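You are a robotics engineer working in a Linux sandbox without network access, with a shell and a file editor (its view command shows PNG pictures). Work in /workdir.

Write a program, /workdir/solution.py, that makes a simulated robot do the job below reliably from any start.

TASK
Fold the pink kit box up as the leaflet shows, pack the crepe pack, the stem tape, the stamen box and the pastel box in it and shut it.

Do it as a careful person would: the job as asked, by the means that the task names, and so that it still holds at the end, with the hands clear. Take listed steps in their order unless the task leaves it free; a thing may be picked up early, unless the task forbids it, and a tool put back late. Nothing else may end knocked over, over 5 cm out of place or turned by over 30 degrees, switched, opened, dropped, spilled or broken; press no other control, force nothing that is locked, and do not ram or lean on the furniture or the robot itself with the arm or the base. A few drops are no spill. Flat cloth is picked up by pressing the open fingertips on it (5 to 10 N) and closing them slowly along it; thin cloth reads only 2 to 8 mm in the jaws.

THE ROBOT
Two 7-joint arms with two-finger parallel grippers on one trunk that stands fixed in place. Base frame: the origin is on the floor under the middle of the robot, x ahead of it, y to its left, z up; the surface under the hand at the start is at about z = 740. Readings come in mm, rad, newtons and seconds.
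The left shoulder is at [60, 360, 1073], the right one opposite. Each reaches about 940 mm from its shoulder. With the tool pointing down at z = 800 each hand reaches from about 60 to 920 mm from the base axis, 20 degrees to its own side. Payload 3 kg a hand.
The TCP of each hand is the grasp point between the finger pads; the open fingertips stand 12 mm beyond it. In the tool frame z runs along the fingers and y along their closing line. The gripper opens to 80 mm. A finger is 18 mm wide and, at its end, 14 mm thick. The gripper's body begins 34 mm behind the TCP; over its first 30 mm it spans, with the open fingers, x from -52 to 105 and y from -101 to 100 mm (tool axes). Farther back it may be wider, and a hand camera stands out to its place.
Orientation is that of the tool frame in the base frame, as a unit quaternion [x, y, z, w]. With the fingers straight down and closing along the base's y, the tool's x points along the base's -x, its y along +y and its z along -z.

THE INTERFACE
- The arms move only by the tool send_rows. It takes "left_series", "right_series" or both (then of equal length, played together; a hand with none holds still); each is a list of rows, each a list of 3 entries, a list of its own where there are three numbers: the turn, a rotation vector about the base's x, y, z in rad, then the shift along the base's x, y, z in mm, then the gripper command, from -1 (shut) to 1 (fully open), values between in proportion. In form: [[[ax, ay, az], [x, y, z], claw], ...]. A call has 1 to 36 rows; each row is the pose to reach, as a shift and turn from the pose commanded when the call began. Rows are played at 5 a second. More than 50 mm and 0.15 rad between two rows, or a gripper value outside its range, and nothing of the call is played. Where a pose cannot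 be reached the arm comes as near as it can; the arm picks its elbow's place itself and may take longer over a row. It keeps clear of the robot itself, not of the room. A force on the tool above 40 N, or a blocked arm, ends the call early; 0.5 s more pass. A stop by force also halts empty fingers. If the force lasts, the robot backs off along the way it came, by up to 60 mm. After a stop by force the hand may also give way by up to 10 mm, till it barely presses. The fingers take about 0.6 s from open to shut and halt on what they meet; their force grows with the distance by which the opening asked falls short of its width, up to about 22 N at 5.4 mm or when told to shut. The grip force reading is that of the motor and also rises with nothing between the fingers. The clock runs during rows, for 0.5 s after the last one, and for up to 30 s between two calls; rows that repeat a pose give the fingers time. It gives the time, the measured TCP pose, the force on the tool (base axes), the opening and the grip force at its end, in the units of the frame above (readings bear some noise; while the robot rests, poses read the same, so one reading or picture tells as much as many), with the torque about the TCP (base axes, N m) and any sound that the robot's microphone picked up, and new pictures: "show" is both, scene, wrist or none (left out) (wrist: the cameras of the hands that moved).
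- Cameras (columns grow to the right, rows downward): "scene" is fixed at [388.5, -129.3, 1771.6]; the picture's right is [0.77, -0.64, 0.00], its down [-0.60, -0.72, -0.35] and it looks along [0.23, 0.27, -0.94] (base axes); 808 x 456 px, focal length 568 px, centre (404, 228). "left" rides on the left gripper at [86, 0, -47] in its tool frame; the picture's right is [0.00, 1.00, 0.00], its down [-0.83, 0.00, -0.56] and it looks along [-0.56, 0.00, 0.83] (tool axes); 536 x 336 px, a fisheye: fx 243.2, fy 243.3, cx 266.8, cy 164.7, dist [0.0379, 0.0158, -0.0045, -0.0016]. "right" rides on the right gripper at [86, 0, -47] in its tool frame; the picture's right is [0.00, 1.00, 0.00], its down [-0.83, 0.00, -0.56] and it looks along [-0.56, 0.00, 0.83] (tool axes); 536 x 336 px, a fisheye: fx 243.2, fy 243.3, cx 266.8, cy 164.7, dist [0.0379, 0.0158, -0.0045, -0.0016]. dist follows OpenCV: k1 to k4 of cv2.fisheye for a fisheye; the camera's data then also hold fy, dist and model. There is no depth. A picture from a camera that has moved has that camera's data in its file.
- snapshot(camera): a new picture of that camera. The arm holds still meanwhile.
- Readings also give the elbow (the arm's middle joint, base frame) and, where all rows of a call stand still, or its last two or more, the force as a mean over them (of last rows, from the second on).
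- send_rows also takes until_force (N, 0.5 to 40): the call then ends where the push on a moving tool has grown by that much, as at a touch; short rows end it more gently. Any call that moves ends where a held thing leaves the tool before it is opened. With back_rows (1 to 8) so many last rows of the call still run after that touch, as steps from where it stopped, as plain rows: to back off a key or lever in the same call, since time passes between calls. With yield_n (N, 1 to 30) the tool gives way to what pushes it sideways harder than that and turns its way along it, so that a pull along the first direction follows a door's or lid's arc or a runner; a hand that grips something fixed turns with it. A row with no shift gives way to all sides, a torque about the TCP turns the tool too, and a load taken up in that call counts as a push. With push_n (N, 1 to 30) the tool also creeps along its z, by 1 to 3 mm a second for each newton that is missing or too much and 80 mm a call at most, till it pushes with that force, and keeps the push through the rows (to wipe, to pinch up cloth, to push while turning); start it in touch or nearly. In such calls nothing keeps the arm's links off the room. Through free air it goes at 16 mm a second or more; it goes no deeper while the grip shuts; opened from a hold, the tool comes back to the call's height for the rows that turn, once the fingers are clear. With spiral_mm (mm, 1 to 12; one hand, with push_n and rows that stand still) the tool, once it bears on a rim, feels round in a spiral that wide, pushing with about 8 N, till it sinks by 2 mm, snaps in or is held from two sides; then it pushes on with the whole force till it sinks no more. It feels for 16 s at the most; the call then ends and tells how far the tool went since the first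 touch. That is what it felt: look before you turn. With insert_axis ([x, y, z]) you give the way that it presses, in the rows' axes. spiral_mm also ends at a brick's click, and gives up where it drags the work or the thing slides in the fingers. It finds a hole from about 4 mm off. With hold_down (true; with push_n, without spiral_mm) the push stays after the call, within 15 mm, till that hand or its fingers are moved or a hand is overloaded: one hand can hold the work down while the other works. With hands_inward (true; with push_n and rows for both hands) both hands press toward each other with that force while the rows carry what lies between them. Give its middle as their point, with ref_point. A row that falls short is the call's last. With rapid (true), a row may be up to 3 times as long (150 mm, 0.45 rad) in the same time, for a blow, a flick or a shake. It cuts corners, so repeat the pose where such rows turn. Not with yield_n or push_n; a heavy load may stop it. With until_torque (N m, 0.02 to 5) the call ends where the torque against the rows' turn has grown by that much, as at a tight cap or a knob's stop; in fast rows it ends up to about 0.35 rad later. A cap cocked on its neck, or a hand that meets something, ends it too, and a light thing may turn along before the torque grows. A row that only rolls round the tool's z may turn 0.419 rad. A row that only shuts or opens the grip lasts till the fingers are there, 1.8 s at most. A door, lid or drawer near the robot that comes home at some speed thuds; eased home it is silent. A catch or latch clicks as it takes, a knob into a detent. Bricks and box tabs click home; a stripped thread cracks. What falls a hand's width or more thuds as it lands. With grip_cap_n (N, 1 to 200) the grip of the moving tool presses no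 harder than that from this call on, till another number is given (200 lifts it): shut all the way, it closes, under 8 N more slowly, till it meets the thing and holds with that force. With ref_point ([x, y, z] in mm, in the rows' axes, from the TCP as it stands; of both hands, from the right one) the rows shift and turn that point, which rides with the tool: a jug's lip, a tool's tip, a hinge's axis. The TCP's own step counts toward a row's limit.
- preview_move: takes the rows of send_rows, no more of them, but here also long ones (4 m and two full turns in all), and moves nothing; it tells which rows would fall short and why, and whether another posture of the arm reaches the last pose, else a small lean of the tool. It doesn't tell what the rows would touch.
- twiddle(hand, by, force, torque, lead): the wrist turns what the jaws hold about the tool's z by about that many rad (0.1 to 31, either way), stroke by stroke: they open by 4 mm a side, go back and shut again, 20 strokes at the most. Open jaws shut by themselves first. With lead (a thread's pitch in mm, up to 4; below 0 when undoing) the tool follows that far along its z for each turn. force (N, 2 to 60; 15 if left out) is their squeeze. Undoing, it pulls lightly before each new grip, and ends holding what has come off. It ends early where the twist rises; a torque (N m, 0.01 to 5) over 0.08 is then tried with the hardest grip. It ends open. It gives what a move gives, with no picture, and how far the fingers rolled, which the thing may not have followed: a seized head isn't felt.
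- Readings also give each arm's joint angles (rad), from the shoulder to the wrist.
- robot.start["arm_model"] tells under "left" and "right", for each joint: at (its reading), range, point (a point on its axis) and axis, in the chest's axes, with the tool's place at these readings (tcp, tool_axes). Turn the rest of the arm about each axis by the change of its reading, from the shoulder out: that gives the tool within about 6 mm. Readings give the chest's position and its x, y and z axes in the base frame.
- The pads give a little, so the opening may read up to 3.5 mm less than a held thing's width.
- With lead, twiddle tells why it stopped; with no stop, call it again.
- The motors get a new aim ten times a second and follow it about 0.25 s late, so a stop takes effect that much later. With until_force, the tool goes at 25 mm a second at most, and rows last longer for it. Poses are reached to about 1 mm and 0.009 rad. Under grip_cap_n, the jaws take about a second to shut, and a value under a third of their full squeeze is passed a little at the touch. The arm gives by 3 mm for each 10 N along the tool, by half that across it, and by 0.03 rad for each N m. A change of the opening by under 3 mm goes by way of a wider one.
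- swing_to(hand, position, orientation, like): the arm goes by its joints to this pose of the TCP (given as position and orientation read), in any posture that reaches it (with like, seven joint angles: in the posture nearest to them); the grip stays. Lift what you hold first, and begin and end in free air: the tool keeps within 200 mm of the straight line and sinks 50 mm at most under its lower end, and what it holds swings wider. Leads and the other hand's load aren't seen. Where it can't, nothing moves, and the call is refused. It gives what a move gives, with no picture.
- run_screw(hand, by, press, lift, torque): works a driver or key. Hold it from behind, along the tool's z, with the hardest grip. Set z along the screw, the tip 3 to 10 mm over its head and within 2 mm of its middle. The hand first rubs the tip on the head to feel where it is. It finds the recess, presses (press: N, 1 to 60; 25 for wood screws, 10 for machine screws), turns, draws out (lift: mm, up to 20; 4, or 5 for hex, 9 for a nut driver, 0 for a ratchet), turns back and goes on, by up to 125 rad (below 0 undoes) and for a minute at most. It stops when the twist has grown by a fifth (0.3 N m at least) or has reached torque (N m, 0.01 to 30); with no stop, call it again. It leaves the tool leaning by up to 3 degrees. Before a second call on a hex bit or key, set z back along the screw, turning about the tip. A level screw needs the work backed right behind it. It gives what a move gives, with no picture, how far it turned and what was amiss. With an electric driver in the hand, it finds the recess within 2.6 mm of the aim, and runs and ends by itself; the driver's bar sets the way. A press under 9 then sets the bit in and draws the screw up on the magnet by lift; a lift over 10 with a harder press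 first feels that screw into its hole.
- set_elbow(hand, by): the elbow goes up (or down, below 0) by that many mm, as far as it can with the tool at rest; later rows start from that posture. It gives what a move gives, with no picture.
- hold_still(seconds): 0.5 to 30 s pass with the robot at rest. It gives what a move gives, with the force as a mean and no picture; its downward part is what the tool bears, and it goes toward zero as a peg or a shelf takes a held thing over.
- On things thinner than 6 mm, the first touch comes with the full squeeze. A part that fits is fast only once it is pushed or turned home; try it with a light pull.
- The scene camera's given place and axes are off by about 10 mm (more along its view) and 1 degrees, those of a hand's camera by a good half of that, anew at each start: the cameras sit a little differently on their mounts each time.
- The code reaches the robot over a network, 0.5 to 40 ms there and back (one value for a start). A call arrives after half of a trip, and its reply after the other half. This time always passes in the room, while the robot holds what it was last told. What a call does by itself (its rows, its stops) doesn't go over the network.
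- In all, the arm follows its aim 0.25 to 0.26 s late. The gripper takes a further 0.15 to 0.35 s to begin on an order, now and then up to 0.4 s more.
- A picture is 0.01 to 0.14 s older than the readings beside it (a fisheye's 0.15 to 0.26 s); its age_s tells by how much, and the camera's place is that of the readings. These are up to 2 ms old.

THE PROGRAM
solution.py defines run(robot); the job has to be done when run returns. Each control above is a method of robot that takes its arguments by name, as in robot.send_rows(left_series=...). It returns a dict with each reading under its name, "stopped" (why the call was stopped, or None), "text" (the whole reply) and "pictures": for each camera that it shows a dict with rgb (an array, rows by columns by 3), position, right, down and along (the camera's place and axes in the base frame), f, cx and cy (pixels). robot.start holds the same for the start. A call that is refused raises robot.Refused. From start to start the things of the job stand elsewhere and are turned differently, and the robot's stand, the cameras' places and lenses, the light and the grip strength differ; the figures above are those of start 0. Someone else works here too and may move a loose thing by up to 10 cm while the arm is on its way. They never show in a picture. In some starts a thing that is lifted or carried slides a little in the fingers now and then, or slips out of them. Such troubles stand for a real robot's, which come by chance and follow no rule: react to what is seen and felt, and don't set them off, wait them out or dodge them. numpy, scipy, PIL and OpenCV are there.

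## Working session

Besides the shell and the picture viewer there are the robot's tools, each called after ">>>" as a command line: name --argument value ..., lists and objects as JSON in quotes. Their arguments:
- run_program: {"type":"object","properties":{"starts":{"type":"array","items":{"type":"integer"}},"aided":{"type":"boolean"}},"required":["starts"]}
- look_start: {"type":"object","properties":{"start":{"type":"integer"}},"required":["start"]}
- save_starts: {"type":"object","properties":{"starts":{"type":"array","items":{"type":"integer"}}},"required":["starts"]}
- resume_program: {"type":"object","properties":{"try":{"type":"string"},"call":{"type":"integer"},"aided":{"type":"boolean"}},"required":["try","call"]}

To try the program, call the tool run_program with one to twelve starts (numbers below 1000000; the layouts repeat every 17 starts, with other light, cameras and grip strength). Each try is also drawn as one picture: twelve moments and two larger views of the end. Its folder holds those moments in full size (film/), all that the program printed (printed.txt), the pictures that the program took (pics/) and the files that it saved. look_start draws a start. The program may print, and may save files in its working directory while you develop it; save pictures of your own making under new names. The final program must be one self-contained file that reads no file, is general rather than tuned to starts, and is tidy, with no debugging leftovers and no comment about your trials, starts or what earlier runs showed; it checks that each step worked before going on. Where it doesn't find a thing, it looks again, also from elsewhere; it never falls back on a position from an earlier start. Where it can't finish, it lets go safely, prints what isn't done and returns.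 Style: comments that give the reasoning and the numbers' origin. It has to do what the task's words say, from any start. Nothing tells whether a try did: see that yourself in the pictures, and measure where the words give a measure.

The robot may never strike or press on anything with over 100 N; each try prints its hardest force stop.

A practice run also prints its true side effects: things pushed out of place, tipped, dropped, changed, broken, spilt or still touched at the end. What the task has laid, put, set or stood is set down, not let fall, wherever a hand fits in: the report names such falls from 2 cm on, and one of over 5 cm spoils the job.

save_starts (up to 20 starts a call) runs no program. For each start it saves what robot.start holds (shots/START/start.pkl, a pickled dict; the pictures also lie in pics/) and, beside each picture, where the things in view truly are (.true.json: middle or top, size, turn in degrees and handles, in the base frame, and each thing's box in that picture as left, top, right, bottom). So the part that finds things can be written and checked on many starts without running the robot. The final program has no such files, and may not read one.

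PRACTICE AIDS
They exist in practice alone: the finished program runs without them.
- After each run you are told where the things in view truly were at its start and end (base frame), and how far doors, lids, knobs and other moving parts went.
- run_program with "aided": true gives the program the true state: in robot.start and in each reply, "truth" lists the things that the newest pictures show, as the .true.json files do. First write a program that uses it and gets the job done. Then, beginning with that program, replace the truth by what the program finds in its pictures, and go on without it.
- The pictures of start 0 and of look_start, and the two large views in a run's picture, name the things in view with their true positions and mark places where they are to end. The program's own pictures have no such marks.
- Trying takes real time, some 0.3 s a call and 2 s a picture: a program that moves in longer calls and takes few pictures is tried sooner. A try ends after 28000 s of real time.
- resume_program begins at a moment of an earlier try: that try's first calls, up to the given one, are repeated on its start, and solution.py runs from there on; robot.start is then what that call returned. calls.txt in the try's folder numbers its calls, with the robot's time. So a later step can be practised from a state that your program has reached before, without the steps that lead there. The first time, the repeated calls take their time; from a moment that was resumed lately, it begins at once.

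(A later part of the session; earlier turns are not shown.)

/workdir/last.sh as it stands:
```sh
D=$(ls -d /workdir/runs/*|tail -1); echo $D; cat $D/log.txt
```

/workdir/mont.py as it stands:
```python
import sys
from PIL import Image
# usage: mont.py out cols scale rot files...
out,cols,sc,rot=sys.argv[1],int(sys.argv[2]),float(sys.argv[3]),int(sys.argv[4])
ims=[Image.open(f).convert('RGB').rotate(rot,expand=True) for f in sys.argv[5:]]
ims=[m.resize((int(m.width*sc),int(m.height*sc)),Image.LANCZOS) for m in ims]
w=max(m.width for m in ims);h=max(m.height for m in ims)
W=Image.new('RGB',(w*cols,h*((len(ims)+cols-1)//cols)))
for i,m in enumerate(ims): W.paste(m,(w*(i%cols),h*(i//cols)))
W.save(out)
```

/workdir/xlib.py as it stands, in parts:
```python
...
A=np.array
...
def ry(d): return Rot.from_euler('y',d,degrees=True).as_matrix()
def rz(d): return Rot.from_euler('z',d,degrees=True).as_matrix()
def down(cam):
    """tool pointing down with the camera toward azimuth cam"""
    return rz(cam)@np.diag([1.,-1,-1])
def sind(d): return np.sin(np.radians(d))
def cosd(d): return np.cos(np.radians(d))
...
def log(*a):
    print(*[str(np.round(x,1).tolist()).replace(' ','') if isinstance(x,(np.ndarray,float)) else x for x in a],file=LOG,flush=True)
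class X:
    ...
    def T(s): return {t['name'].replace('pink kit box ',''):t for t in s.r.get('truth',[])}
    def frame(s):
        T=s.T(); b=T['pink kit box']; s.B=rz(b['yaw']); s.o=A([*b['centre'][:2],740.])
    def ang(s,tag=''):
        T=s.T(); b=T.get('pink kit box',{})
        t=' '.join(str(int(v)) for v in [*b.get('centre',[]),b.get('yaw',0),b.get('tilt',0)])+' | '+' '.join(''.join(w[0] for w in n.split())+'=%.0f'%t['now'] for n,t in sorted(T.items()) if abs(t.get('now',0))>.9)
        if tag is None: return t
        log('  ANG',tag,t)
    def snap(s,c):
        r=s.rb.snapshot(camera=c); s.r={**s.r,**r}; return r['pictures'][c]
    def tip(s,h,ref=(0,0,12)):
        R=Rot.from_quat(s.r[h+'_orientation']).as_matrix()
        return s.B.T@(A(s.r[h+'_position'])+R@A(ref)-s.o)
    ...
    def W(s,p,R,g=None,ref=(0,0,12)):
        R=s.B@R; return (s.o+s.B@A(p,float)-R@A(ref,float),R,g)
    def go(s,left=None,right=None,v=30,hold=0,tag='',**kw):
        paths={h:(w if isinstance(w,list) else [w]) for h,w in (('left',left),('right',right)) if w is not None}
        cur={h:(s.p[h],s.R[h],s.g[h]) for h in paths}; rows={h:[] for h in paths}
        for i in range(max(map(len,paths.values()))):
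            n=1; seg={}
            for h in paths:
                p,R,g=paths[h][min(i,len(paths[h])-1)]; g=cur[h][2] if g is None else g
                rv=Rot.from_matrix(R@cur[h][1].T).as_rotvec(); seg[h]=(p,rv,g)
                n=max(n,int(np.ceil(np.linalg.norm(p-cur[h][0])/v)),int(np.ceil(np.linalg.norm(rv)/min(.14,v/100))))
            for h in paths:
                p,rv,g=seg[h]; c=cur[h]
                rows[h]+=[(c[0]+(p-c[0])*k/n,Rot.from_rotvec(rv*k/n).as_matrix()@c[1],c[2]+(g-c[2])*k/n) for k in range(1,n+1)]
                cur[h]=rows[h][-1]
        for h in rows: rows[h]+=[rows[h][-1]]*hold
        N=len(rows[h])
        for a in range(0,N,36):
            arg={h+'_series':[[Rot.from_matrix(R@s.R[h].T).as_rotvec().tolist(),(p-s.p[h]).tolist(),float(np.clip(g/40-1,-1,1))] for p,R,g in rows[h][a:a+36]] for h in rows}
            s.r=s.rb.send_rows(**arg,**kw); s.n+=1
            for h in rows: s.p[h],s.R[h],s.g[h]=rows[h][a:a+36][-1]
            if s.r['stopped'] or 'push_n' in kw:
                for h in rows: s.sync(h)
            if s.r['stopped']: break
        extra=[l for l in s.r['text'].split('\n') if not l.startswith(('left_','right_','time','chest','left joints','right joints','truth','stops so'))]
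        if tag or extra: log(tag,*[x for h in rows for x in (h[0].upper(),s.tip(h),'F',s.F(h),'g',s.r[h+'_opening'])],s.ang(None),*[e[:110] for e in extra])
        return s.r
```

```bash
cd /workdir
cat > ops.py <<'E'
SIDE=(-8.5,0,12)
def other(h): return 'left' if h=='right' else 'right'
class Ops(X):
    H={}
    def mv(s,h,w,**kw):
        o=other(h); a={h:w}
        r=s.go(**a,**kw)
        return r
    def up(s,h,z=90):
        p=s.p[h].copy(); p[2]=max(p[2],752+z); s.mv(h,(p,s.R[h],None),v=20); s.H.pop(h,None)
    def away(s,h):
        s.up(h); sg=1 if h=='left' else -1
        s.mv(h,(A([480,sg*330+130,930.]),s.R[h],None))
    def travel(s,h,w,z=90):
        s.up(h,z); p=w[0].copy(); p[2]=max(p[2],752+z)
        # turn the way the wrist allows
        def az(R): return np.degrees(np.arctan2(R[1,0],R[0,0]))
        lo={'left':-10,'right':10}[h]
        a0=(az(s.R[h])-lo)%360; a1=(az(w[1])-lo)%360
        ws=[]
        if abs(a1-a0)>120: ws=[((s.p[h]+p)/2,down((a0+a1)/2+lo),w[2])]
        s.mv(h,ws+[(p,w[1],w[2]),w],hold=1)
    def hold(s,h,xy,az,tilt=15,press=5):
        R=rz(az)@ry(tilt)@down(0)
        s.travel(h,s.W((*xy,14),R,80))
        s.H[h]=s.W((*xy,-press),R,80); s.mv(h,s.H[h],v=2,hold=2,tag='hold')
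    def fold(s,h,hp,az,L,top,dwell,g=60,r=None):
        u=rz(az)@A([1.,0,0]); R=down(az); hp=A([*hp,0.]); r=r or L-11
        P=lambda d,z: s.W(hp+u*d+A([0,0,z]),R,g,SIDE)
        s.travel(h,P(L+3,9))
        s.mv(h,P(L+3,-1.5),v=1.5,hold=1)
        s.mv(h,P(L-4,-1.5),v=.7,hold=3,tag='push')
        s.mv(h,[P((L-4)*cosd(a),(L-4)*sind(a)) for a in range(0,36,5)],v=2.5,hold=4,tag='35')
        s.mv(h,[P(L+5,(L-4)*sind(30)),P(L+5,2.5)],v=6,hold=2,tag='rest')
        a0=10; dz=L*sind(a0)-2.5
        def Q(a):
            if a<=90:
                q=L-np.interp(a,[35,60],[3,0]); return P(q*cosd(a)+1.5*sind(a),min(max(2.5,q*sind(a)-dz),r+1.5))
            return P(r*cosd(a)+1.5*sind(a),1.5+r*sind(a)-1.5*cosd(a))
        s.mv(h,Q(a0),v=1.5,hold=3,tag='again')
        s.mv(h,[Q(a) for a in np.linspace(a0,top,int((top-a0)/6)+1)],v=7,hold=3,tag='top')
        if dwell: s.r=s.rb.hold_still(seconds=dwell)
        s.mv(h,[Q(a) for a in np.linspace(top,90,6)]+[P(L*.8+5,r+1.5)],v=12,hold=2,tag='free')
    def ear(s,h,sx,sy,top=150,dwell=4):
        R=down(90-90*sx); ws=[]
        for e in np.linspace(-22,top,24):
            d=A([-sx*sind(e),sy*cosd(e),0]); n=A([-sx*cosd(e),-sy*sind(e),0])
            ws.append(s.W(A([sx*97,sy*78.2,32])+40*d-(8.5*abs(n[0])+15*abs(n[1])+1.5)*n,R,0))
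        s.travel(h,ws[0],70); s.mv(h,ws,v=9,hold=3,tag='ear')
        s.r=s.rb.hold_still(seconds=dwell)
        s.mv(h,ws[:10:-2],v=15,hold=1); s.up(h,70); s.ang('ear free')
    def drag(s,h,xy,yaw):
        B=rz(yaw); o=A([*xy,740.]); T=B@s.B.T
        s.H[h]=(o+T@(s.p[h]-s.o),T@s.R[h],None); s.mv(h,s.H[h],v=6,hold=3,tag='drag'); s.frame()
E
cat > e2.py <<'E'
def run(robot):
    x=Ops(robot); x.frame(); W=x.W
    x.hold('left',(55,20),0,press=0); x.snap('left'); x.drag('left',(520,240),25)
    x.hold('left',(55,20),0)
    x.fold('right',(-91.5,-10),180,51.5,142,10); x.snap('scene')
    x.up('left'); x.travel('left',W((170,10,70),down(0),60)); x.frame()
    x.hold('right',(-55,-20),180)
    x.fold('left',(91.5,10),0,51.5,142,10); x.snap('scene'); x.frame()
    x.ear('left',1,-1); x.ear('left',1,1); x.snap('scene')
    x.up('right'); x.travel('right',W((-130,0,90),down(180),0)); x.frame()
    x.hold('left',(45,215),0)
    x.ear('right',-1,1); x.ear('right',-1,-1); x.snap('scene');x.frame()
    x.fold('right',(0,-136),-90,52,110,2,g=30); x.snap('scene'); x.snap('right'); x.ang()
E
cat xlib.py ops.py e2.py > solution.py
```

```text
(no output)
```

>>> run_program --starts '[10]' --aided true

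```text
start 10: the program ran to its end; ended at 209 s after 80 calls; force stops 0; side effects: kit box lid is still touched; picture: runs/009_start10/film.png
truly, at the start (base frame, mm): pink kit box middle [544.0, 242.0, 741.0], turned 15.0 degrees; crepe pack middle [454.0, -173.0, 748.0], turned 82.0 degrees; pink kit box inside top [543.0, 244.0, 743.0], turned 15.0 degrees; stem tape middle [639.0, -7.0, 748.0], turned 92.0 degrees; stamen box middle [697.0, -186.0, 748.0], turned -143.0 degrees; pastel box middle [818.0, -116.0, 748.0], turned 144.0 degrees; pink kit box left back ear middle [403.0, 316.0, 741.0], turned to 0.0 degrees (shut 90.0, open 0.0); pink kit box left side middle [430.0, 212.0, 741.0], turned to 0.0 degrees (shut 90.0, open 0.0); pink kit box back wall middle [516.0, 346.0, 741.0], turned to -0.0 degrees (shut 90.0, open 0.0); pink kit box left lid wing middle [386.0, 420.0, 741.0], turned to 0.0 degrees (shut 90.0, open 0.0); pink kit box left front ear middle [458.0, 108.0, 741.0], turned to -0.0 degrees (shut 90.0, open 0.0); pink kit box lid middle [490.0, 444.0, 741.0], turned to 0.0 degrees (shut 90.0, open 0.0); pink kit box front wall middle [571.0, 138.0, 741.0], turned to -0.0 degrees (shut 90.0, open 0.0); pink kit box right back ear middle [630.0, 375.0, 741.0], turned to 0.0 degrees (shut 90.0, open 0.0); pink kit box right side middle [657.0, 272.0, 741.0], turned to 0.0 degrees (shut 90.0, open 0.0); pink kit box wall top middle [578.0, 110.0, 741.0], turned to -0.0 degrees (shut 90.0, open 0.0)
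truly, at the end (base frame, mm): pink kit box middle [519.0, 242.0, 742.0], turned 18.0 degrees; crepe pack middle [454.0, -173.0, 748.0], turned 82.0 degrees; pink kit box inside top [519.0, 244.0, 743.0], turned 18.0 degrees; stem tape middle [639.0, -7.0, 748.0], turned 92.0 degrees; stamen box middle [697.0, -186.0, 748.0], turned -143.0 degrees; pastel box middle [818.0, -116.0, 748.0], turned 144.0 degrees; pink kit box lid middle [455.0, 441.0, 741.0], turned to 0.1 degrees (shut 90.0, open 0.0); pink kit box right lid wing middle [556.0, 477.0, 742.0], turned to 0.3 degrees (shut 90.0, open 0.0); pink kit box inner wall middle [570.0, 85.0, 742.0], turned to -0.0 degrees (shut 90.0, open 0.0); pink kit box wall top middle [561.0, 112.0, 742.0], turned to -0.0 degrees (shut 90.0, open 0.0); pink kit box lid flap middle [426.0, 534.0, 741.0], turned to 0.2 degrees (shut 90.0, open 0.0); pink kit box front wall middle [552.0, 140.0, 742.0], turned to 0.0 degrees (shut 90.0, open 0.0); pink kit box back wall middle [487.0, 344.0, 741.0], turned to -0.1 degrees (shut 90.0, open 0.0); pink kit box right back ear middle [598.0, 379.0, 742.0], turned to 0.1 degrees (shut 90.0, open 0.0); pink kit box left front ear middle [441.0, 104.0, 742.0], turned to 0.0 degrees (shut 90.0, open 0.0); pink kit box left lid wing middle [353.0, 412.0, 741.0], turned to 0.1 degrees (shut 90.0, open 0.0)
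truly, parts that move: pink kit box left back ear turns from 90 (shut) to 0 (open) degrees: 0 at the start, 0 to 0.2 on the way, 0.1 at the end; pink kit box left side turns from 90 (shut) to 0 (open) degrees: 0 at the start, 0 to 0.2 on the way, 0 at the end; pink kit box back wall turns from 90 (shut) to 0 (open) degrees: -0 at the start, -0.1 to 0.1 on the way, -0.1 at the end; pink kit box left lid wing turns from 90 (shut) to 0 (open) degrees: 0 at the start, 0 to 0.1 on the way, 0.1 at the end; pink kit box left front ear turns from 90 (shut) to 0 (open) degrees: -0 at the start, -0 to -0 on the way, 0 at the end; pink kit box lid turns from 90 (shut) to 0 (open) degrees: 0 at the start, 0 to 0.1 on the way, 0.1 at the end; pink kit box front wall turns from 90 (shut) to 0 (open) degrees: -0 at the start, -0 to -0 on the way, 0 at the end; pink kit box right back ear turns from 90 (shut) to 0 (open) degrees: 0 at the start, 0 to 0.1 on the way, 0.1 at the end
```

```bash
cd /workdir; sh last.sh | cut -c1-190
```

```text
/workdir/runs/009_start10
hold L [55.6,20.1,5.3] F [-3.3,0.2,12.0] g 80.0 544 242 741 15 0 | 
drag L [29.2,33.1,5.3] F [3.1,-1.3,10.0] g 80.0 522 243 741 18 0 | 
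hold L [56.0,20.2,5.1] F [-7.8,2.7,24.4] g 80.1 522 243 741 18 0 | 
push R [-150.4,-9.6,0.5] F [-8.8,-1.1,6.5] g 59.7 523 243 741 18 0 | 
35 R [-139.0,-9.6,27.8] F [-0.2,0.0,-0.1] g 60.0 524 243 741 18 0 | 
rest R [-156.5,-10.2,2.7] F [-0.4,0.1,-0.2] g 60.0 524 243 741 18 0 | 
again R [-149.4,-9.8,2.5] F [-2.8,-0.3,0.4] g 60.0 524 243 741 18 0 | 
top R [-105.7,-9.5,41.8] F [0.7,-0.4,0.1] g 60.0 524 243 741 18 0 |  right hand out of reach, approached as far as the arm can: row 15 (row 15: the arm would meet the other arm; s
free R [-182.7,-9.3,55.0] F [-0.3,0.0,-0.2] g 60.0 524 243 741 18 0 | 
hold R [-92.1,-20.5,9.4] F [-0.2,0.2,-0.1] g 80.0 523 243 741 18 0 | 
push L [149.4,10.1,0.4] F [2.9,-0.1,4.7] g 60.1 521 243 742 18 0 | 
35 L [138.9,10.9,27.8] F [-0.2,0.1,0.0] g 60.1 518 242 742 18 0 | 
rest L [156.0,10.4,2.9] F [0.0,0.2,-0.0] g 60.1 518 242 742 18 0 | 
again L [148.5,9.9,2.6] F [-0.1,-0.1,0.2] g 60.1 518 242 742 18 0 | 
top L [69.5,10.6,28.0] F [0.1,0.0,0.1] g 60.1 518 242 742 18 0 | 
free L [146.0,10.2,42.0] F [0.1,-0.1,-0.1] g 60.1 518 242 742 18 0 | 
ear L [61.9,-50.5,32.4] F [-0.1,-0.1,0.1] g 0.0 518 242 742 18 0 | 
  ANG ear free 518 242 742 18 0 | 
ear L [62.7,52.6,31.5] F [-0.1,0.1,0.2] g 0.0 518 242 742 18 0 | 
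  ANG ear free 518 242 742 18 0 | 
hold L [45.3,215.8,5.0] F [-9.1,3.5,27.9] g 79.9 519 242 742 18 0 | 
ear R [-101.3,51.3,47.4] F [-0.2,-0.2,0.2] g 0.3 519 242 742 18 0 | 
  ANG ear free 519 242 742 18 0 | 
ear R [-99.3,-51.4,46.2] F [0.1,0.2,0.0] g 0.3 519 242 742 18 0 | 
  ANG ear free 519 242 742 18 0 | 
push R [-36.9,-192.8,13.0] F [0.1,0.2,-0.0] g 30.0 519 242 742 18 0 | 
35 R [-36.1,-184.0,40.9] F [-0.1,-0.1,-0.2] g 30.0 519 242 742 18 0 | 
rest R [-36.0,-200.5,15.9] F [-0.3,0.2,-0.0] g 30.0 519 242 742 18 0 | 
again R [-36.1,-193.0,15.4] F [-0.3,-0.2,0.0] g 30.0 519 242 742 18 0 | 
top R [-36.6,-132.0,54.5] F [0.3,0.2,-0.1] g 30.0 519 242 742 18 0 | 
free R [-36.4,-190.7,55.9] F [0.1,-0.5,0.1] g 30.0 519 242 742 18 0 | 
  ANG  519 242 742 18 0 | 
```

```bash
cd /workdir; sh last.sh | grep reach; P=runs/009_start10; ls $P/film $P/pics/*scene.png; python3 mont.py v/a.png 2 1 0 $P/film/02* $P/film/03*  $P/film/05* $P/film/11*
```

```text
top R [-105.7,-9.5,41.8] F [0.7,-0.4,0.1] g 60.0 524 243 741 18 0 |  right hand out of reach, approached as far as the arm can: row 15 (row 15: the arm would meet the other arm; s
runs/009_start10/pics/000_scene.png
runs/009_start10/pics/027_scene.png
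runs/009_start10/pics/050_scene.png
runs/009_start10/pics/067_scene.png
runs/009_start10/pics/090_scene.png
runs/009_start10/pics/103_scene.png

runs/009_start10/film:
00_0s.png
01_18s.png
02_29s.png
03_52s.png
04_66s.png
05_88s.png
06_102s.png
07_128s.png
08_145s.png
09_172s.png
10_190s.png
11_209s.png
```

View /workdir/v/a.png

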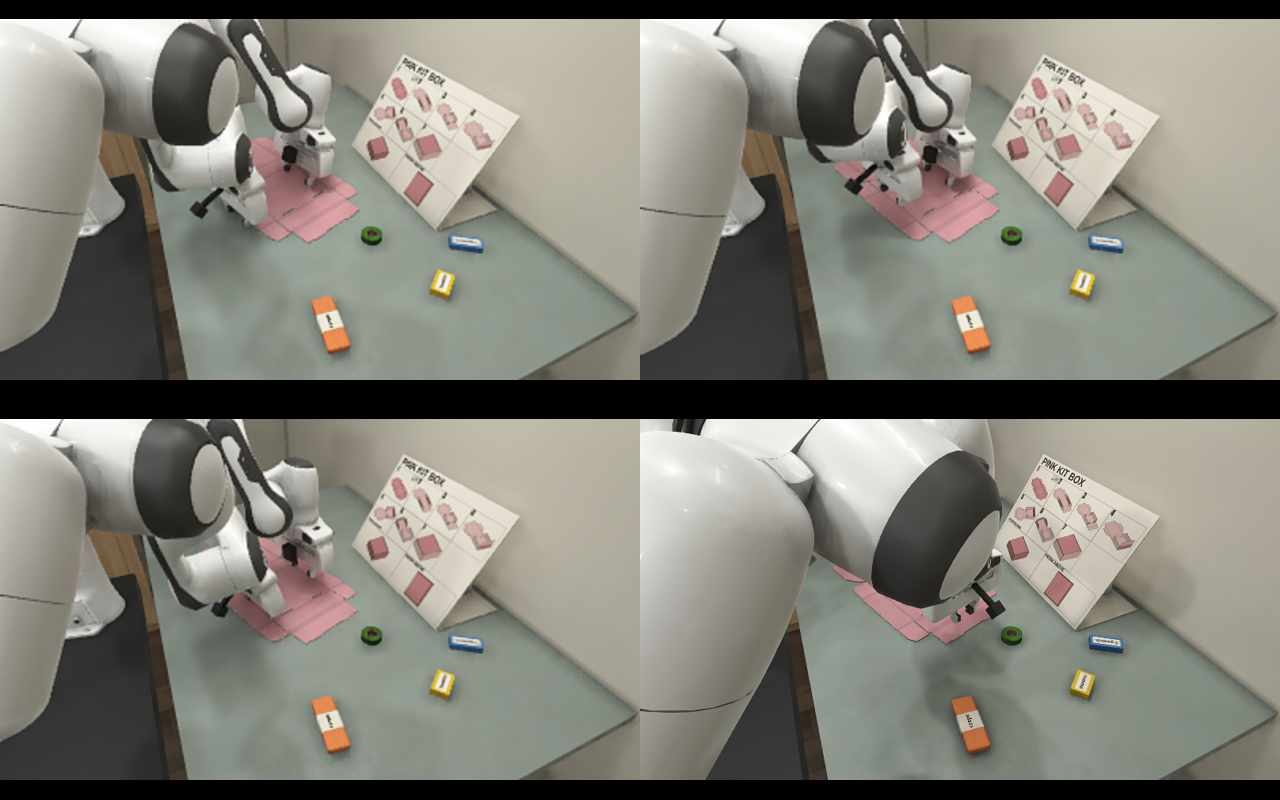

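```bash
cd /workdir
python3 - <<'E'
s=open('xlib.py').read()
s=s.replace("if s.r['stopped'] or 'push_n' in kw:","if s.r['stopped'] or 'push_n' in kw or 'out of reach' in s.r['text']:").replace("e[:110]","e[:400]")
open('xlib.py','w').write(s)
s=open('ops.py').read()
a=s.index("    def hold("); b=s.index("        s.mv(h,[P(L+5,(L-4)")
s=s[:a]+'''    def hold(s,h,xy,az,tilt=15,press=5):
        R=rz(az)@ry(tilt)@down(0)
        s.travel(h,s.W((*xy,14),R,80))
        p=A([*xy,-press],float)
        s.H[h]=s.W(p,R,80); s.mv(h,s.H[h],v=2,hold=3,tag='hold')
        p[:2]+=s.F(h)[:2]/4
        s.H[h]=s.W(p,R,80); s.mv(h,s.H[h],v=2,hold=3,tag='hold')
    def fold(s,h,hp,az,L,top,dwell,g=60,r=None,tilt=0):
        u=rz(az)@A([1.,0,0]); R=rz(az)@ry(tilt)@down(0); hp=A([*hp,0.]); r=r or L-11
        P=lambda d,z: s.W(hp+u*d+A([0,0,z]),R,g,SIDE)
        s.travel(h,P(L+3,9))
        s.mv(h,P(L+3,-1.5),v=1.5,hold=1)
        d=L-4
        for i in range(4):
            s.mv(h,P(d,-1.5),v=.7,hold=3,tag='push')
            F=s.F(h); f=F@u-.4*F[2]
            if f>10: break
            d-=(12-f)/3
        a0=0
        for a1 in (8,20,35):
            s.mv(h,[P(d*cosd(a),d*sind(a)) for a in np.linspace(a0,a1,4)],v=2.5,hold=3,tag=str(a1)); a0=a1
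        z=(L-4)*sind(30)
'''+s[b:]
open('ops.py','w').write(s)
E
cat > e2.py <<'E'
def run(robot):
    x=Ops(robot); x.frame(); W=x.W
    x.hold('left',(0,0),120,tilt=0,press=3); x.snap('left'); x.drag('left',(540,290),15); x.drag('left',(540,290),45)
    for xy in [(520,400),(520,250),(520,250),(520,250)]:
        x.drag('left',xy,70 if xy[1]>300 else 95)
    x.up('left'); x.travel('left',W((170,10,70),down(0),60)); x.frame()
    x.hold('right',(-55,0),180)
    x.fold('left',(91.5,0),0,51.5,142,10); x.snap('scene')
    x.up('right'); x.travel('right',W((-170,0,70),down(180),60)); x.frame()
    x.hold('left',(55,0),0)
    x.fold('right',(-91.5,0),180,51.5,142,10); x.snap('right'); x.frame()
    x.ear('right',-1,1); x.ear('right',-1,-1); x.snap('scene')
    x.up('left'); x.travel('left',W((150,0,90),down(0),0)); x.frame(); x.snap('left')
    x.hold('right',(-45,215),180)
    x.ear('left',1,1); x.ear('left',1,-1); x.snap('scene');x.frame()
    x.fold('left',(0,-136),-90,52,110,2,g=30,tilt=-12); x.snap('scene'); x.snap('left'); x.ang()
E
cat xlib.py ops.py e2.py > solution.py
```

```text
(no output)
```

>>> run_program --starts '[10]' --aided true

```text
start 10: the program crashed; ended at 48 s after 20 calls; force stops 1, the hardest at 40 N; side effects: none; picture: runs/010_start10/film.png
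truly, at the start (base frame, mm): pink kit box middle [544.0, 242.0, 741.0], turned 15.0 degrees; crepe pack middle [454.0, -173.0, 748.0], turned 82.0 degrees; pink kit box inside top [543.0, 244.0, 743.0], turned 15.0 degrees; stem tape middle [639.0, -7.0, 748.0], turned 92.0 degrees; stamen box middle [697.0, -186.0, 748.0], turned -143.0 degrees; pastel box middle [818.0, -116.0, 748.0], turned 144.0 degrees; pink kit box left back ear middle [403.0, 316.0, 741.0], turned to 0.0 degrees (shut 90.0, open 0.0); pink kit box left side middle [430.0, 212.0, 741.0], turned to 0.0 degrees (shut 90.0, open 0.0); pink kit box back wall middle [516.0, 346.0, 741.0], turned to -0.0 degrees (shut 90.0, open 0.0); pink kit box left lid wing middle [386.0, 420.0, 741.0], turned to 0.0 degrees (shut 90.0, open 0.0); pink kit box left front ear middle [458.0, 108.0, 741.0], turned to -0.0 degrees (shut 90.0, open 0.0); pink kit box lid middle [490.0, 444.0, 741.0], turned to 0.0 degrees (shut 90.0, open 0.0); pink kit box front wall middle [571.0, 138.0, 741.0], turned to -0.0 degrees (shut 90.0, open 0.0); pink kit box right back ear middle [630.0, 375.0, 741.0], turned to 0.0 degrees (shut 90.0, open 0.0); pink kit box right side middle [657.0, 272.0, 741.0], turned to 0.0 degrees (shut 90.0, open 0.0); pink kit box wall top middle [578.0, 110.0, 741.0], turned to -0.0 degrees (shut 90.0, open 0.0)
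truly, at the end (base frame, mm): pink kit box middle [536.0, 243.0, 741.0], turned 25.0 degrees; crepe pack middle [454.0, -173.0, 748.0], turned 82.0 degrees; pink kit box inside top [536.0, 245.0, 743.0], turned 25.0 degrees; stem tape middle [639.0, -7.0, 748.0], turned 92.0 degrees; stamen box middle [697.0, -186.0, 748.0], turned -143.0 degrees; pastel box middle [818.0, -116.0, 748.0], turned 144.0 degrees; pink kit box right side middle [643.0, 292.0, 742.0], turned to 0.1 degrees (shut 90.0, open 0.0); pink kit box right back ear middle [598.0, 389.0, 742.0], turned to 0.1 degrees (shut 90.0, open 0.0); pink kit box right front ear middle [688.0, 194.0, 742.0], turned to 0.0 degrees (shut 90.0, open 0.0); pink kit box left front ear middle [475.0, 97.0, 742.0], turned to 0.0 degrees (shut 90.0, open 0.0); pink kit box wall top middle [593.0, 120.0, 742.0], turned to 0.0 degrees (shut 90.0, open 0.0); pink kit box front wall middle [581.0, 146.0, 742.0], turned to 0.0 degrees (shut 90.0, open 0.0); pink kit box inner wall middle [605.0, 94.0, 742.0], turned to -0.0 degrees (shut 90.0, open 0.0); pink kit box left side middle [430.0, 195.0, 741.0], turned to -0.0 degrees (shut 90.0, open 0.0); pink kit box back wall middle [492.0, 341.0, 742.0], turned to 0.0 degrees (shut 90.0, open 0.0); pink kit box right lid wing middle [545.0, 481.0, 742.0], turned to 0.1 degrees (shut 90.0, open 0.0)
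truly, parts that move: pink kit box left back ear turns from 90 (shut) to 0 (open) degrees: 0 at the start, 0 to 0.2 on the way, 0.1 at the end; pink kit box left side turns from 90 (shut) to 0 (open) degrees: 0 at the start, 0 to 0.1 on the way, -0 at the end; pink kit box back wall turns from 90 (shut) to 0 (open) degrees: -0 at the start, -0 to -0 on the way, 0 at the end; pink kit box left lid wing turns from 90 (shut) to 0 (open) degrees: 0 at the start, 0 to 0 on the way, 0 at the end; pink kit box left front ear turns from 90 (shut) to 0 (open) degrees: -0 at the start, -0 to -0 on the way, 0 at the end; pink kit box lid turns from 90 (shut) to 0 (open) degrees: 0 at the start, 0 to 0 on the way, -0 at the end; pink kit box front wall turns from 90 (shut) to 0 (open) degrees: -0 at the start, -0 to -0 on the way, 0 at the end; pink kit box right back ear turns from 90 (shut) to 0 (open) degrees: 0 at the start, 0 to 0.1 on the way, 0.1 at the end
Traceback (most recent call last):
  File "solution.py", line 136, in run
    x.hold('right',(-55,0),180)
    ~~~~~~^^^^^^^^^^^^^^^^^^^^^
  File "solution.py", line 91, in hold
    s.H[h]=s.W(p,R,80); s.mv(h,s.H[h],v=2,hold=3,tag='hold')
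                        ~~~~^^^^^^^^^^^^^^^^^^^^^^^^^^^^^^^^
  File "solution.py", line 71, in mv
    r=s.go(**a,**kw)
  File "solution.py", line 57, in go
    s.r=s.rb.send_rows(**arg,**kw); s.n+=1
        ~~~~~~~~~~~~~~^^^^^^^^^^^^
Refused: row 1 steps farther than a row can; nothing moved
```

```bash
cd /workdir; sh last.sh
```

```text
/workdir/runs/010_start10
hold L [-0.2,0.5,3.1] F [-4.6,3.0,15.2] g 80.1 544 242 741 15 0 | 
hold L [-0.2,0.4,3.1] F [-2.5,1.4,14.5] g 80.1 544 242 741 15 0 | 
drag L [4.3,21.3,3.4] F [-0.5,0.0,0.5] g 80.1 542 259 741 15 0 |  stopped in row 6 (left hand): the force on the tool passed its limit at 40 N (the readings are from after the stop); the commanded pose is now the measured one
drag L [5.4,35.8,3.6] F [-0.4,-0.2,0.2] g 80.1 541 260 741 15 0 | 
drag L [-7.9,165.1,3.2] F [0.2,-0.2,1.6] g 80.1 536 267 742 16 0 | 
drag L [-175.2,15.3,3.3] F [-0.2,-0.0,-0.2] g 80.1 532 247 742 24 0 | 
drag L [-141.2,-16.3,3.0] F [0.7,0.1,1.4] g 80.0 536 243 741 25 0 |  left hand out of reach, approached as far as the arm can: row 14 (row 14: joint 7 at its end (1 is at the shoulder); short by 7.0 mm and 0.052 rad)
drag L [-143.2,-8.4,3.1] F [0.7,0.2,0.7] g 80.1 536 243 741 25 0 |  left hand out of reach, approached as far as the arm can: row 1 (row 1: joint 7 at its end (1 is at the shoulder); short by 6.0 mm and 0.052 rad)
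 L [-143.4,-8.0,8.8] F [0.7,-1.2,-0.1] g 80.1 536 243 741 25 0 |  left hand out of reach, approached as far as the arm can: row 1 (row 1: joint 7 at its end (1 is at the shoulder); short by 12.0 mm and 0.0 rad)
 L [-143.4,-8.2,13.1] F [-0.9,0.1,0.7] g 80.1 536 243 741 25 0 |  left hand out of reach, approached as far as the arm can: row 1 (row 1: joint 7 at its end (1 is at the shoulder); short by 12.0 mm and 0.0 rad)
 R [-77.0,-121.7,147.4] F [-1.0,-0.7,-0.5] g 80.2 536 243 741 25 0 |  right hand out of reach, approached as far as the arm can: row 14 (row 14: the arm would meet the other arm; short by 21.0 mm and 0.017 rad)
```

```bash
cd /workdir
python3 - <<'E'
s=open('ops.py').read()
s=s.replace("lo={'left':-10,'right':10}[h]","lo={'left':-56,'right':80}[h]")
open('ops.py','w').write(s)
E
cat > e3.py <<'E'
def run(robot):
    x=Ops(robot); x.frame(); W=x.W
    x.travel('left',W((0,0,12),down(150),80)); x.snap('left')
    x.mv('left',W((0,0,0),down(150),80),v=2,until_force=3,tag='touch')
    for f,v in ((4,6),(4,12),(8,6)):
        for xy in ((480,300),(500,200)):
            p=A([*xy,x.p['left'][2]]); x.mv('left',(p,x.R['left'],None),v=v,push_n=f,tag=f'push {f} {v}')
    for f in (4,8):
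        x.mv('left',(x.p['left'],rz(20)@x.R['left'],None),v=5,push_n=f,tag=f'rot {f}')
    x.frame(); x.up('left')
    c=x.o
    def two(a,z): return dict(left=(c+rz(a)@A([0,105,12+z]),down(110+a),40),right=(c+rz(a)@A([0,-105,12+z]),down(250+a),40))
    for z,v in ((1.5,3),(1.5,8),(.5,5)):
        x.go(**two(0,30)); x.go(**two(0,10),hold=1); x.go(**two(0,z),v=2,hold=3,tag='two')
        ws=[two(a,z) for a in np.linspace(0,30,4)]
        x.go(left=[w['left'] for w in ws],right=[w['right'] for w in ws],v=v,hold=2,tag=f'turn {z} {v}')
        x.go(**two(30,30))
E
cat xlib.py ops.py e3.py > solution.py
```

```text
(no output)
```

>>> run_program --starts '[10]' --aided true

```text
start 10: the program ran to its end; ended at 49 s after 28 calls; force stops 4, the hardest at 40 N; side effects: none; picture: runs/011_start10/film.png
truly, at the start (base frame, mm): pink kit box middle [544.0, 242.0, 741.0], turned 15.0 degrees; crepe pack middle [454.0, -173.0, 748.0], turned 82.0 degrees; pink kit box inside top [543.0, 244.0, 743.0], turned 15.0 degrees; stem tape middle [639.0, -7.0, 748.0], turned 92.0 degrees; stamen box middle [697.0, -186.0, 748.0], turned -143.0 degrees; pastel box middle [818.0, -116.0, 748.0], turned 144.0 degrees; pink kit box left back ear middle [403.0, 316.0, 741.0], turned to 0.0 degrees (shut 90.0, open 0.0); pink kit box left side middle [430.0, 212.0, 741.0], turned to 0.0 degrees (shut 90.0, open 0.0); pink kit box back wall middle [516.0, 346.0, 741.0], turned to -0.0 degrees (shut 90.0, open 0.0); pink kit box left lid wing middle [386.0, 420.0, 741.0], turned to 0.0 degrees (shut 90.0, open 0.0); pink kit box left front ear middle [458.0, 108.0, 741.0], turned to -0.0 degrees (shut 90.0, open 0.0); pink kit box lid middle [490.0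, 444.0, 741.0], turned to 0.0 degrees (shut 90.0, open 0.0); pink kit box front wall middle [571.0, 138.0, 741.0], turned to -0.0 degrees (shut 90.0, open 0.0); pink kit box right back ear middle [630.0, 375.0, 741.0], turned to 0.0 degrees (shut 90.0, open 0.0); pink kit box right side middle [657.0, 272.0, 741.0], turned to 0.0 degrees (shut 90.0, open 0.0); pink kit box wall top middle [578.0, 110.0, 741.0], turned to -0.0 degrees (shut 90.0, open 0.0)
truly, at the end (base frame, mm): pink kit box middle [512.0, 243.0, 742.0], turned 41.0 degrees; crepe pack middle [454.0, -173.0, 748.0], turned 82.0 degrees; pink kit box inside top [511.0, 244.0, 743.0], turned 41.0 degrees; stem tape middle [639.0, -7.0, 748.0], turned 92.0 degrees; stamen box middle [697.0, -186.0, 748.0], turned -143.0 degrees; pastel box middle [818.0, -116.0, 748.0], turned 144.0 degrees; pink kit box front wall middle [582.0, 162.0, 742.0], turned to -0.0 degrees (shut 90.0, open 0.0); pink kit box wall top middle [601.0, 140.0, 742.0], turned to 0.4 degrees (shut 90.0, open 0.0); pink kit box back wall middle [442.0, 324.0, 741.0], turned to 0.0 degrees (shut 90.0, open 0.0); pink kit box inner wall middle [620.0, 118.0, 742.0], turned to -0.0 degrees (shut 90.0, open 0.0); pink kit box right back ear middle [531.0, 400.0, 742.0], turned to 0.1 degrees (shut 90.0, open 0.0); pink kit box left front ear middle [494.0, 85.0, 742.0], turned to 0.0 degrees (shut 90.0, open 0.0); pink kit box lid middle [376.0, 401.0, 741.0], turned to 0.0 degrees (shut 90.0, open 0.0); pink kit box right front ear middle [671.0, 238.0, 742.0], turned to 0.0 degrees (shut 90.0, open 0.0); pink kit box right side middle [601.0, 319.0, 742.0], turned to 0.1 degrees (shut 90.0, open 0.0); pink kit box right lid wing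 middle [454.0, 474.0, 742.0], turned to 0.1 degrees (shut 90.0, open 0.0)
truly, parts that move: pink kit box left back ear turns from 90 (shut) to 0 (open) degrees: 0 at the start, 0 to 0.1 on the way, 0.1 at the end; pink kit box left side turns from 90 (shut) to 0 (open) degrees: 0 at the start, 0 to 0.1 on the way, 0.1 at the end; pink kit box back wall turns from 90 (shut) to 0 (open) degrees: -0 at the start, -0 to -0 on the way, 0 at the end; pink kit box left lid wing turns from 90 (shut) to 0 (open) degrees: 0 at the start, 0 to 0 on the way, 0 at the end; pink kit box left front ear turns from 90 (shut) to 0 (open) degrees: -0 at the start, -0 to -0 on the way, 0 at the end; pink kit box lid turns from 90 (shut) to 0 (open) degrees: 0 at the start, 0 to 0 on the way, 0 at the end; pink kit box front wall turns from 90 (shut) to 0 (open) degrees: -0 at the start, -0.1 to -0 on the way, -0 at the end; pink kit box right back ear turns from 90 (shut) to 0 (open) degrees: 0 at the start, 0 to 0.1 on the way, 0.1 at the end
```

```bash
cd /workdir; sh last.sh
```

```text
/workdir/runs/011_start10
touch L [-0.3,0.8,3.3] F [0.4,-0.6,0.9] g 80.1 544 242 741 15 0 |  stopped in row 6 (left hand): the force on the tool changed by as much as was asked; the commanded pose now lies on the row's line, as far along as the tool got
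push 4 6 L [-46.6,72.2,3.4] F [0.5,-0.6,3.9] g 79.9 528 255 741 14 0 | 
push 4 6 L [-47.1,64.5,3.2] F [-0.1,0.5,-0.2] g 80.2 530 253 741 14 0 |  stopped in row 3 (left hand): the force on the tool passed its limit at 40 N (the readings are from after the stop); the commanded pose is now the measured one
push 4 12 L [-46.7,72.3,3.4] F [-1.3,-1.1,1.5] g 80.2 529 253 741 14 0 | 
push 4 12 L [-47.0,65.3,3.3] F [-0.3,-0.7,0.5] g 80.3 530 252 741 14 0 |  stopped in row 3 (left hand): the force on the tool passed its limit at 40 N (the readings are from after the stop); the commanded pose is now the measured one
push 8 6 L [-46.1,70.7,3.2] F [-1.2,-3.9,9.2] g 79.2 529 255 741 14 0 | 
push 8 6 L [-46.9,64.9,3.3] F [0.2,-0.7,0.7] g 79.8 530 252 741 14 0 |  stopped in row 3 (left hand): the force on the tool passed its limit at 40 N (the readings are from after the stop); the commanded pose is now the measured one
rot 4 L [-46.5,65.3,3.3] F [0.3,-0.5,2.9] g 79.9 529 252 741 15 0 | 
rot 8 L [-46.0,65.1,3.1] F [0.4,1.4,9.9] g 80.0 527 252 741 16 0 | 
two L [28.5,101.4,3.2] F [-2.7,3.3,12.3] g 40.4 R [-28.6,-101.2,3.4] F [0.5,-0.4,2.5] g 39.5 527 252 741 16 0 | 
turn 1.5 3 L [-24.4,102.2,3.4] F [2.8,0.2,8.8] g 39.9 R [25.1,-102.0,3.3] F [-2.5,-1.4,5.8] g 39.2 519 248 741 27 0 | 
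two L [28.2,101.4,3.3] F [-1.3,3.3,9.6] g 40.4 R [-28.5,-100.5,3.5] F [-1.3,-1.6,4.0] g 39.8 519 248 741 27 0 | 
turn 1.5 8 L [19.5,103.7,3.6] F [-1.3,0.2,0.4] g 40.4 R [-16.9,-103.2,3.3] F [-1.5,-1.6,2.8] g 39.8 515 246 742 29 0 |  stopped in row 5 (right hand): the force on the tool passed its limit at 40 N (the readings are from after the stop); the commanded pose is now the measured one
two L [29.8,99.5,3.0] F [-2.0,-0.9,5.5] g 41.0 R [-28.9,-100.6,3.4] F [-1.5,-1.3,5.5] g 39.9 515 246 741 29 0 | 
turn 0.5 5 L [-23.6,101.8,3.2] F [3.5,2.1,6.6] g 39.5 R [24.5,-102.3,3.3] F [-3.9,-2.3,8.7] g 39.3 512 243 741 41 0 | 
```

```bash
cd /workdir; cat > e3.py <<'E'
def run(robot):
    x=Ops(robot); x.frame(); W=x.W
    x.travel('left',W((0,0,32),down(150),80)); x.snap('left')
    for tilt,press,v in ((-12,1.5,4),(-25,1.5,4),(-25,1.5,10),(-25,4,4),(-40,2,4)):
        x.frame(); R=rz(150)@ry(tilt)@down(0); log('tilt',tilt,press,v)
        x.travel('left',W((0,0,9),R,80,SIDE),30)
        x.mv('left',W((0,0,3-press),R,80,SIDE),v=1.5,hold=3,tag='touch')
        for d in ((0,60),(-60,0),(0,-60),(60,0)):
            x.mv('left',(x.p['left']+[*d,0],x.R['left'],None),v=v,tag=f'{d}')
        for a in (20,-20):
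            x.mv('left',(x.p['left'],rz(a)@x.R['left'],None),v=v,tag=f'rot {a}')
E
sed -i 's/e\[:400\]/e.replace("the force on the tool passed its limit at","").replace("(the readings are from after the stop); the commanded pose is now the measured one","")[:200]/' xlib.py
cat xlib.py ops.py e3.py > solution.py
```

```text
(no output)
```

>>> run_program --starts '[10]' --aided true

```text
start 10: the program ran to its end; ended at 109 s after 48 calls; force stops 1, the hardest at 40 N; side effects: kit box is still touched; picture: runs/012_start10/film.png
truly, at the start (base frame, mm): pink kit box middle [544.0, 242.0, 741.0], turned 15.0 degrees; crepe pack middle [454.0, -173.0, 748.0], turned 82.0 degrees; pink kit box inside top [543.0, 244.0, 743.0], turned 15.0 degrees; stem tape middle [639.0, -7.0, 748.0], turned 92.0 degrees; stamen box middle [697.0, -186.0, 748.0], turned -143.0 degrees; pastel box middle [818.0, -116.0, 748.0], turned 144.0 degrees; pink kit box left back ear middle [403.0, 316.0, 741.0], turned to 0.0 degrees (shut 90.0, open 0.0); pink kit box left side middle [430.0, 212.0, 741.0], turned to 0.0 degrees (shut 90.0, open 0.0); pink kit box back wall middle [516.0, 346.0, 741.0], turned to -0.0 degrees (shut 90.0, open 0.0); pink kit box left lid wing middle [386.0, 420.0, 741.0], turned to 0.0 degrees (shut 90.0, open 0.0); pink kit box left front ear middle [458.0, 108.0, 741.0], turned to -0.0 degrees (shut 90.0, open 0.0); pink kit box lid middle [490.0, 444.0, 741.0], turned to 0.0 degrees (shut 90.0, open 0.0); pink kit box front wall middle [571.0, 138.0, 741.0], turned to -0.0 degrees (shut 90.0, open 0.0); pink kit box right back ear middle [630.0, 375.0, 741.0], turned to 0.0 degrees (shut 90.0, open 0.0); pink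 kit box right side middle [657.0, 272.0, 741.0], turned to 0.0 degrees (shut 90.0, open 0.0); pink kit box wall top middle [578.0, 110.0, 741.0], turned to -0.0 degrees (shut 90.0, open 0.0)
truly, at the end (base frame, mm): pink kit box middle [506.0, 237.0, 741.0], turned 19.0 degrees; crepe pack middle [454.0, -173.0, 748.0], turned 82.0 degrees; pink kit box inside top [506.0, 238.0, 743.0], turned 19.0 degrees; stem tape middle [639.0, -7.0, 748.0], turned 92.0 degrees; stamen box middle [697.0, -186.0, 748.0], turned -143.0 degrees; pastel box middle [818.0, -116.0, 748.0], turned 144.0 degrees; pink kit box back wall middle [472.0, 338.0, 741.0], turned to 0.0 degrees (shut 90.0, open 0.0); pink kit box left side middle [395.0, 199.0, 742.0], turned to 0.2 degrees (shut 90.0, open 0.0); pink kit box front wall middle [541.0, 135.0, 742.0], turned to 0.0 degrees (shut 90.0, open 0.0); pink kit box right side middle [617.0, 275.0, 742.0], turned to 0.2 degrees (shut 90.0, open 0.0); pink kit box wall top middle [550.0, 108.0, 742.0], turned to 0.0 degrees (shut 90.0, open 0.0); pink kit box left back ear middle [361.0, 300.0, 742.0], turned to 0.3 degrees (shut 90.0, open 0.0); pink kit box left front ear middle [430.0, 97.0, 742.0], turned to 0.0 degrees (shut 90.0, open 0.0); pink kit box right back ear middle [583.0, 376.0, 742.0], turned to 0.2 degrees (shut 90.0, open 0.0); pink kit box inner wall middle [559.0, 81.0, 742.0], turned to 0.0 degrees (shut 90.0, open 0.0); pink kit box right front ear middle [652.0, 173.0, 742.0], turned to 0.0 degrees (shut 90.0, open 0.0)
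truly, parts that move: pink kit box left back ear turns from 90 (shut) to 0 (open) degrees: 0 at the start, 0 to 0.3 on the way, 0.3 at the end; pink kit box left side turns from 90 (shut) to 0 (open) degrees: 0 at the start, 0 to 0.2 on the way, 0.2 at the end; pink kit box back wall turns from 90 (shut) to 0 (open) degrees: -0 at the start, -0 to -0 on the way, 0 at the end; pink kit box left lid wing turns from 90 (shut) to 0 (open) degrees: 0 at the start, 0 to 0 on the way, 0 at the end; pink kit box left front ear turns from 90 (shut) to 0 (open) degrees: -0 at the start, -0 to -0 on the way, 0 at the end; pink kit box lid turns from 90 (shut) to 0 (open) degrees: 0 at the start, 0 to 0 on the way, -0 at the end; pink kit box front wall turns from 90 (shut) to 0 (open) degrees: -0 at the start, -0 to 0.2 on the way, 0 at the end; pink kit box right back ear turns from 90 (shut) to 0 (open) degrees: 0 at the start, 0 to 0.2 on the way, 0.2 at the end
```

```bash
cd /workdir; sh last.sh
```

```text
/workdir/runs/012_start10
tilt -12 1.5 4
touch L [-7.6,4.8,5.1] F [-2.7,-0.3,5.7] g 80.1 544 242 741 15 0 | 
(0, 60) L [7.9,62.7,4.9] F [-0.5,-1.5,7.7] g 80.1 545 274 741 15 0 | 
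(-60, 0) L [-48.9,78.3,5.2] F [1.8,-1.0,4.1] g 80.0 512 275 741 14 0 | 
(0, -60) L [-65.7,20.6,5.0] F [0.2,3.1,6.8] g 80.1 515 243 741 15 0 | 
(60, 0) L [-7.0,5.3,5.0] F [-2.4,1.4,6.6] g 80.0 549 242 741 16 0 | 
rot 20 L [-5.9,4.0,5.0] F [0.8,-2.1,4.4] g 80.1 549 242 741 17 0 | 
rot -20 L [-6.5,4.6,5.2] F [0.1,-0.0,5.8] g 80.1 547 241 741 16 0 | 
tilt -25 1.5 4
touch L [-6.4,3.9,6.8] F [-1.8,0.3,5.3] g 80.1 547 241 741 16 0 | 
(0, 60) L [10.8,60.8,6.8] F [-0.8,-2.5,7.2] g 80.0 547 274 741 16 0 | 
(-60, 0) L [-47.8,78.8,7.0] F [1.7,-0.5,4.3] g 80.1 509 276 741 16 0 | 
(0, -60) L [-63.7,21.1,6.9] F [2.6,3.0,5.8] g 80.0 512 240 741 16 0 | 
(60, 0) L [-6.2,4.0,6.9] F [-2.0,-1.0,5.6] g 80.1 554 239 741 17 0 | 
rot 20 L [-5.7,2.3,6.7] F [0.8,0.1,6.5] g 80.1 555 239 741 18 0 | 
rot -20 L [-6.1,4.0,6.8] F [1.4,-0.4,5.6] g 80.1 554 239 741 17 0 | 
tilt -25 1.5 10
touch L [-7.0,4.3,7.0] F [-1.4,1.5,4.0] g 80.1 554 239 741 17 0 | 
(0, 60) L [10.8,60.9,6.7] F [-0.7,-2.2,4.7] g 79.7 555 268 741 18 0 | 
(-60, 0) L [-46.2,79.6,6.9] F [1.2,-0.6,4.0] g 79.7 518 269 741 17 0 | 
(0, -60) L [-64.1,21.6,6.9] F [1.6,3.1,6.9] g 80.0 519 235 741 17 0 | 
(60, 0) L [-6.0,4.3,7.0] F [-1.9,2.5,7.4] g 79.9 551 234 741 18 0 | 
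rot 20 L [-6.4,2.3,7.0] F [-0.2,-0.7,6.5] g 79.9 551 234 741 19 0 | 
rot -20 L [-6.1,4.1,7.0] F [-0.7,-0.2,6.0] g 80.0 550 234 741 18 0 | 
tilt -25 4 4
touch L [-6.4,4.6,7.0] F [-2.3,1.1,10.1] g 80.0 550 234 741 18 0 | 
(0, 60) L [13.0,58.6,6.7] F [0.2,-3.3,3.1] g 79.8 550 276 741 19 0 | 
(-60, 0) L [-42.8,80.0,6.8] F [2.5,-1.7,9.1] g 79.9 501 280 741 18 0 | 
(0, -60) L [-62.3,24.1,6.8] F [1.8,5.0,12.4] g 79.7 501 238 741 18 0 | 
(60, 0) L [-8.2,4.1,6.9] F [-4.7,1.3,12.5] g 80.1 552 235 741 19 0 | 
rot 20 L [-6.3,1.2,6.7] F [-0.3,-2.6,10.0] g 80.0 552 236 741 19 0 | 
rot -20 L [-5.1,3.0,6.7] F [1.6,-0.3,10.6] g 80.1 551 235 741 19 0 | 
tilt -40 2 4
touch L [-5.5,3.5,8.7] F [-0.7,0.7,8.0] g 80.1 551 235 741 19 0 | 
(0, 60) L [14.8,59.8,8.7] F [0.6,-2.5,8.2] g 79.9 551 275 741 20 0 | 
(-60, 0) L [-43.3,79.3,8.9] F [2.6,-0.2,6.2] g 79.7 502 276 741 19 0 | 
(0, -60) L [-60.9,24.2,8.5] F [1.7,4.0,11.4] g 79.8 504 237 741 19 0 | 
(60, 0) L [-61.2,23.9,8.8] F [-0.0,-0.9,1.8] g 80.3 504 237 741 19 0 |  stopped in row 2 (left hand):  40 N 
rot 20 L [-61.4,21.6,9.0] F [0.0,0.3,0.2] g 80.3 505 237 741 19 0 | 
rot -20 L [-60.5,24.0,9.1] F [-1.9,0.2,3.0] g 80.3 506 237 741 19 0 | 
```

```bash
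cd /workdir
cat > e3.py <<'E'
def run(robot):
    x=Ops(robot); x.frame(); W=x.W
    x.travel('left',W((0,0,32),down(90),80)); x.snap('left')
    R=rz(90)@ry(-40)@down(0)
    x.travel('left',W((0,-70,9),R,80,SIDE),30)
    for y in (-70,-72,-78,-76,-74):
        x.mv('left',W((0,y,7),R,80,SIDE),v=3,hold=2)
        x.mv('left',W((0,y,-1.5),R,80,SIDE),v=1.5,hold=3); log(y,x.tip('left',SIDE),x.F('left'))
    for d in ((0,60),(-60,0),(0,-60),(60,0)):
        x.mv('left',(x.p['left']+[*d,0],x.R['left'],None),v=4,tag=f'{d}')
    for a in (20,20,-20):
        x.mv('left',(x.p['left'],rz(a)@x.R['left'],None),v=4,tag=f'rot {a}')
    x.frame(); x.up('left')
    c=x.o
    def two(a,z): return dict(left=(c+rz(a)@A([0,140,12+z]),rz(100+a)@ry(15)@down(0),40),right=(c+rz(a)@A([0,-115,12+z]),rz(260+a)@ry(15)@down(0),40))
    for z,v in ((1.5,4),(-1.5,4),(1.5,8)):
        x.go(**two(-10,30)); x.go(**two(-10,10),hold=1); x.go(**two(-10,z),v=2,hold=3,tag='two')
        ws=[two(a,z) for a in np.linspace(-10,20,4)]
        x.go(left=[w['left'] for w in ws],right=[w['right'] for w in ws],v=v,hold=2,tag=f'turn {z} {v}')
        x.go(**two(20,30))
E
cat xlib.py ops.py e3.py > solution.py
```

```text
(no output)
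```

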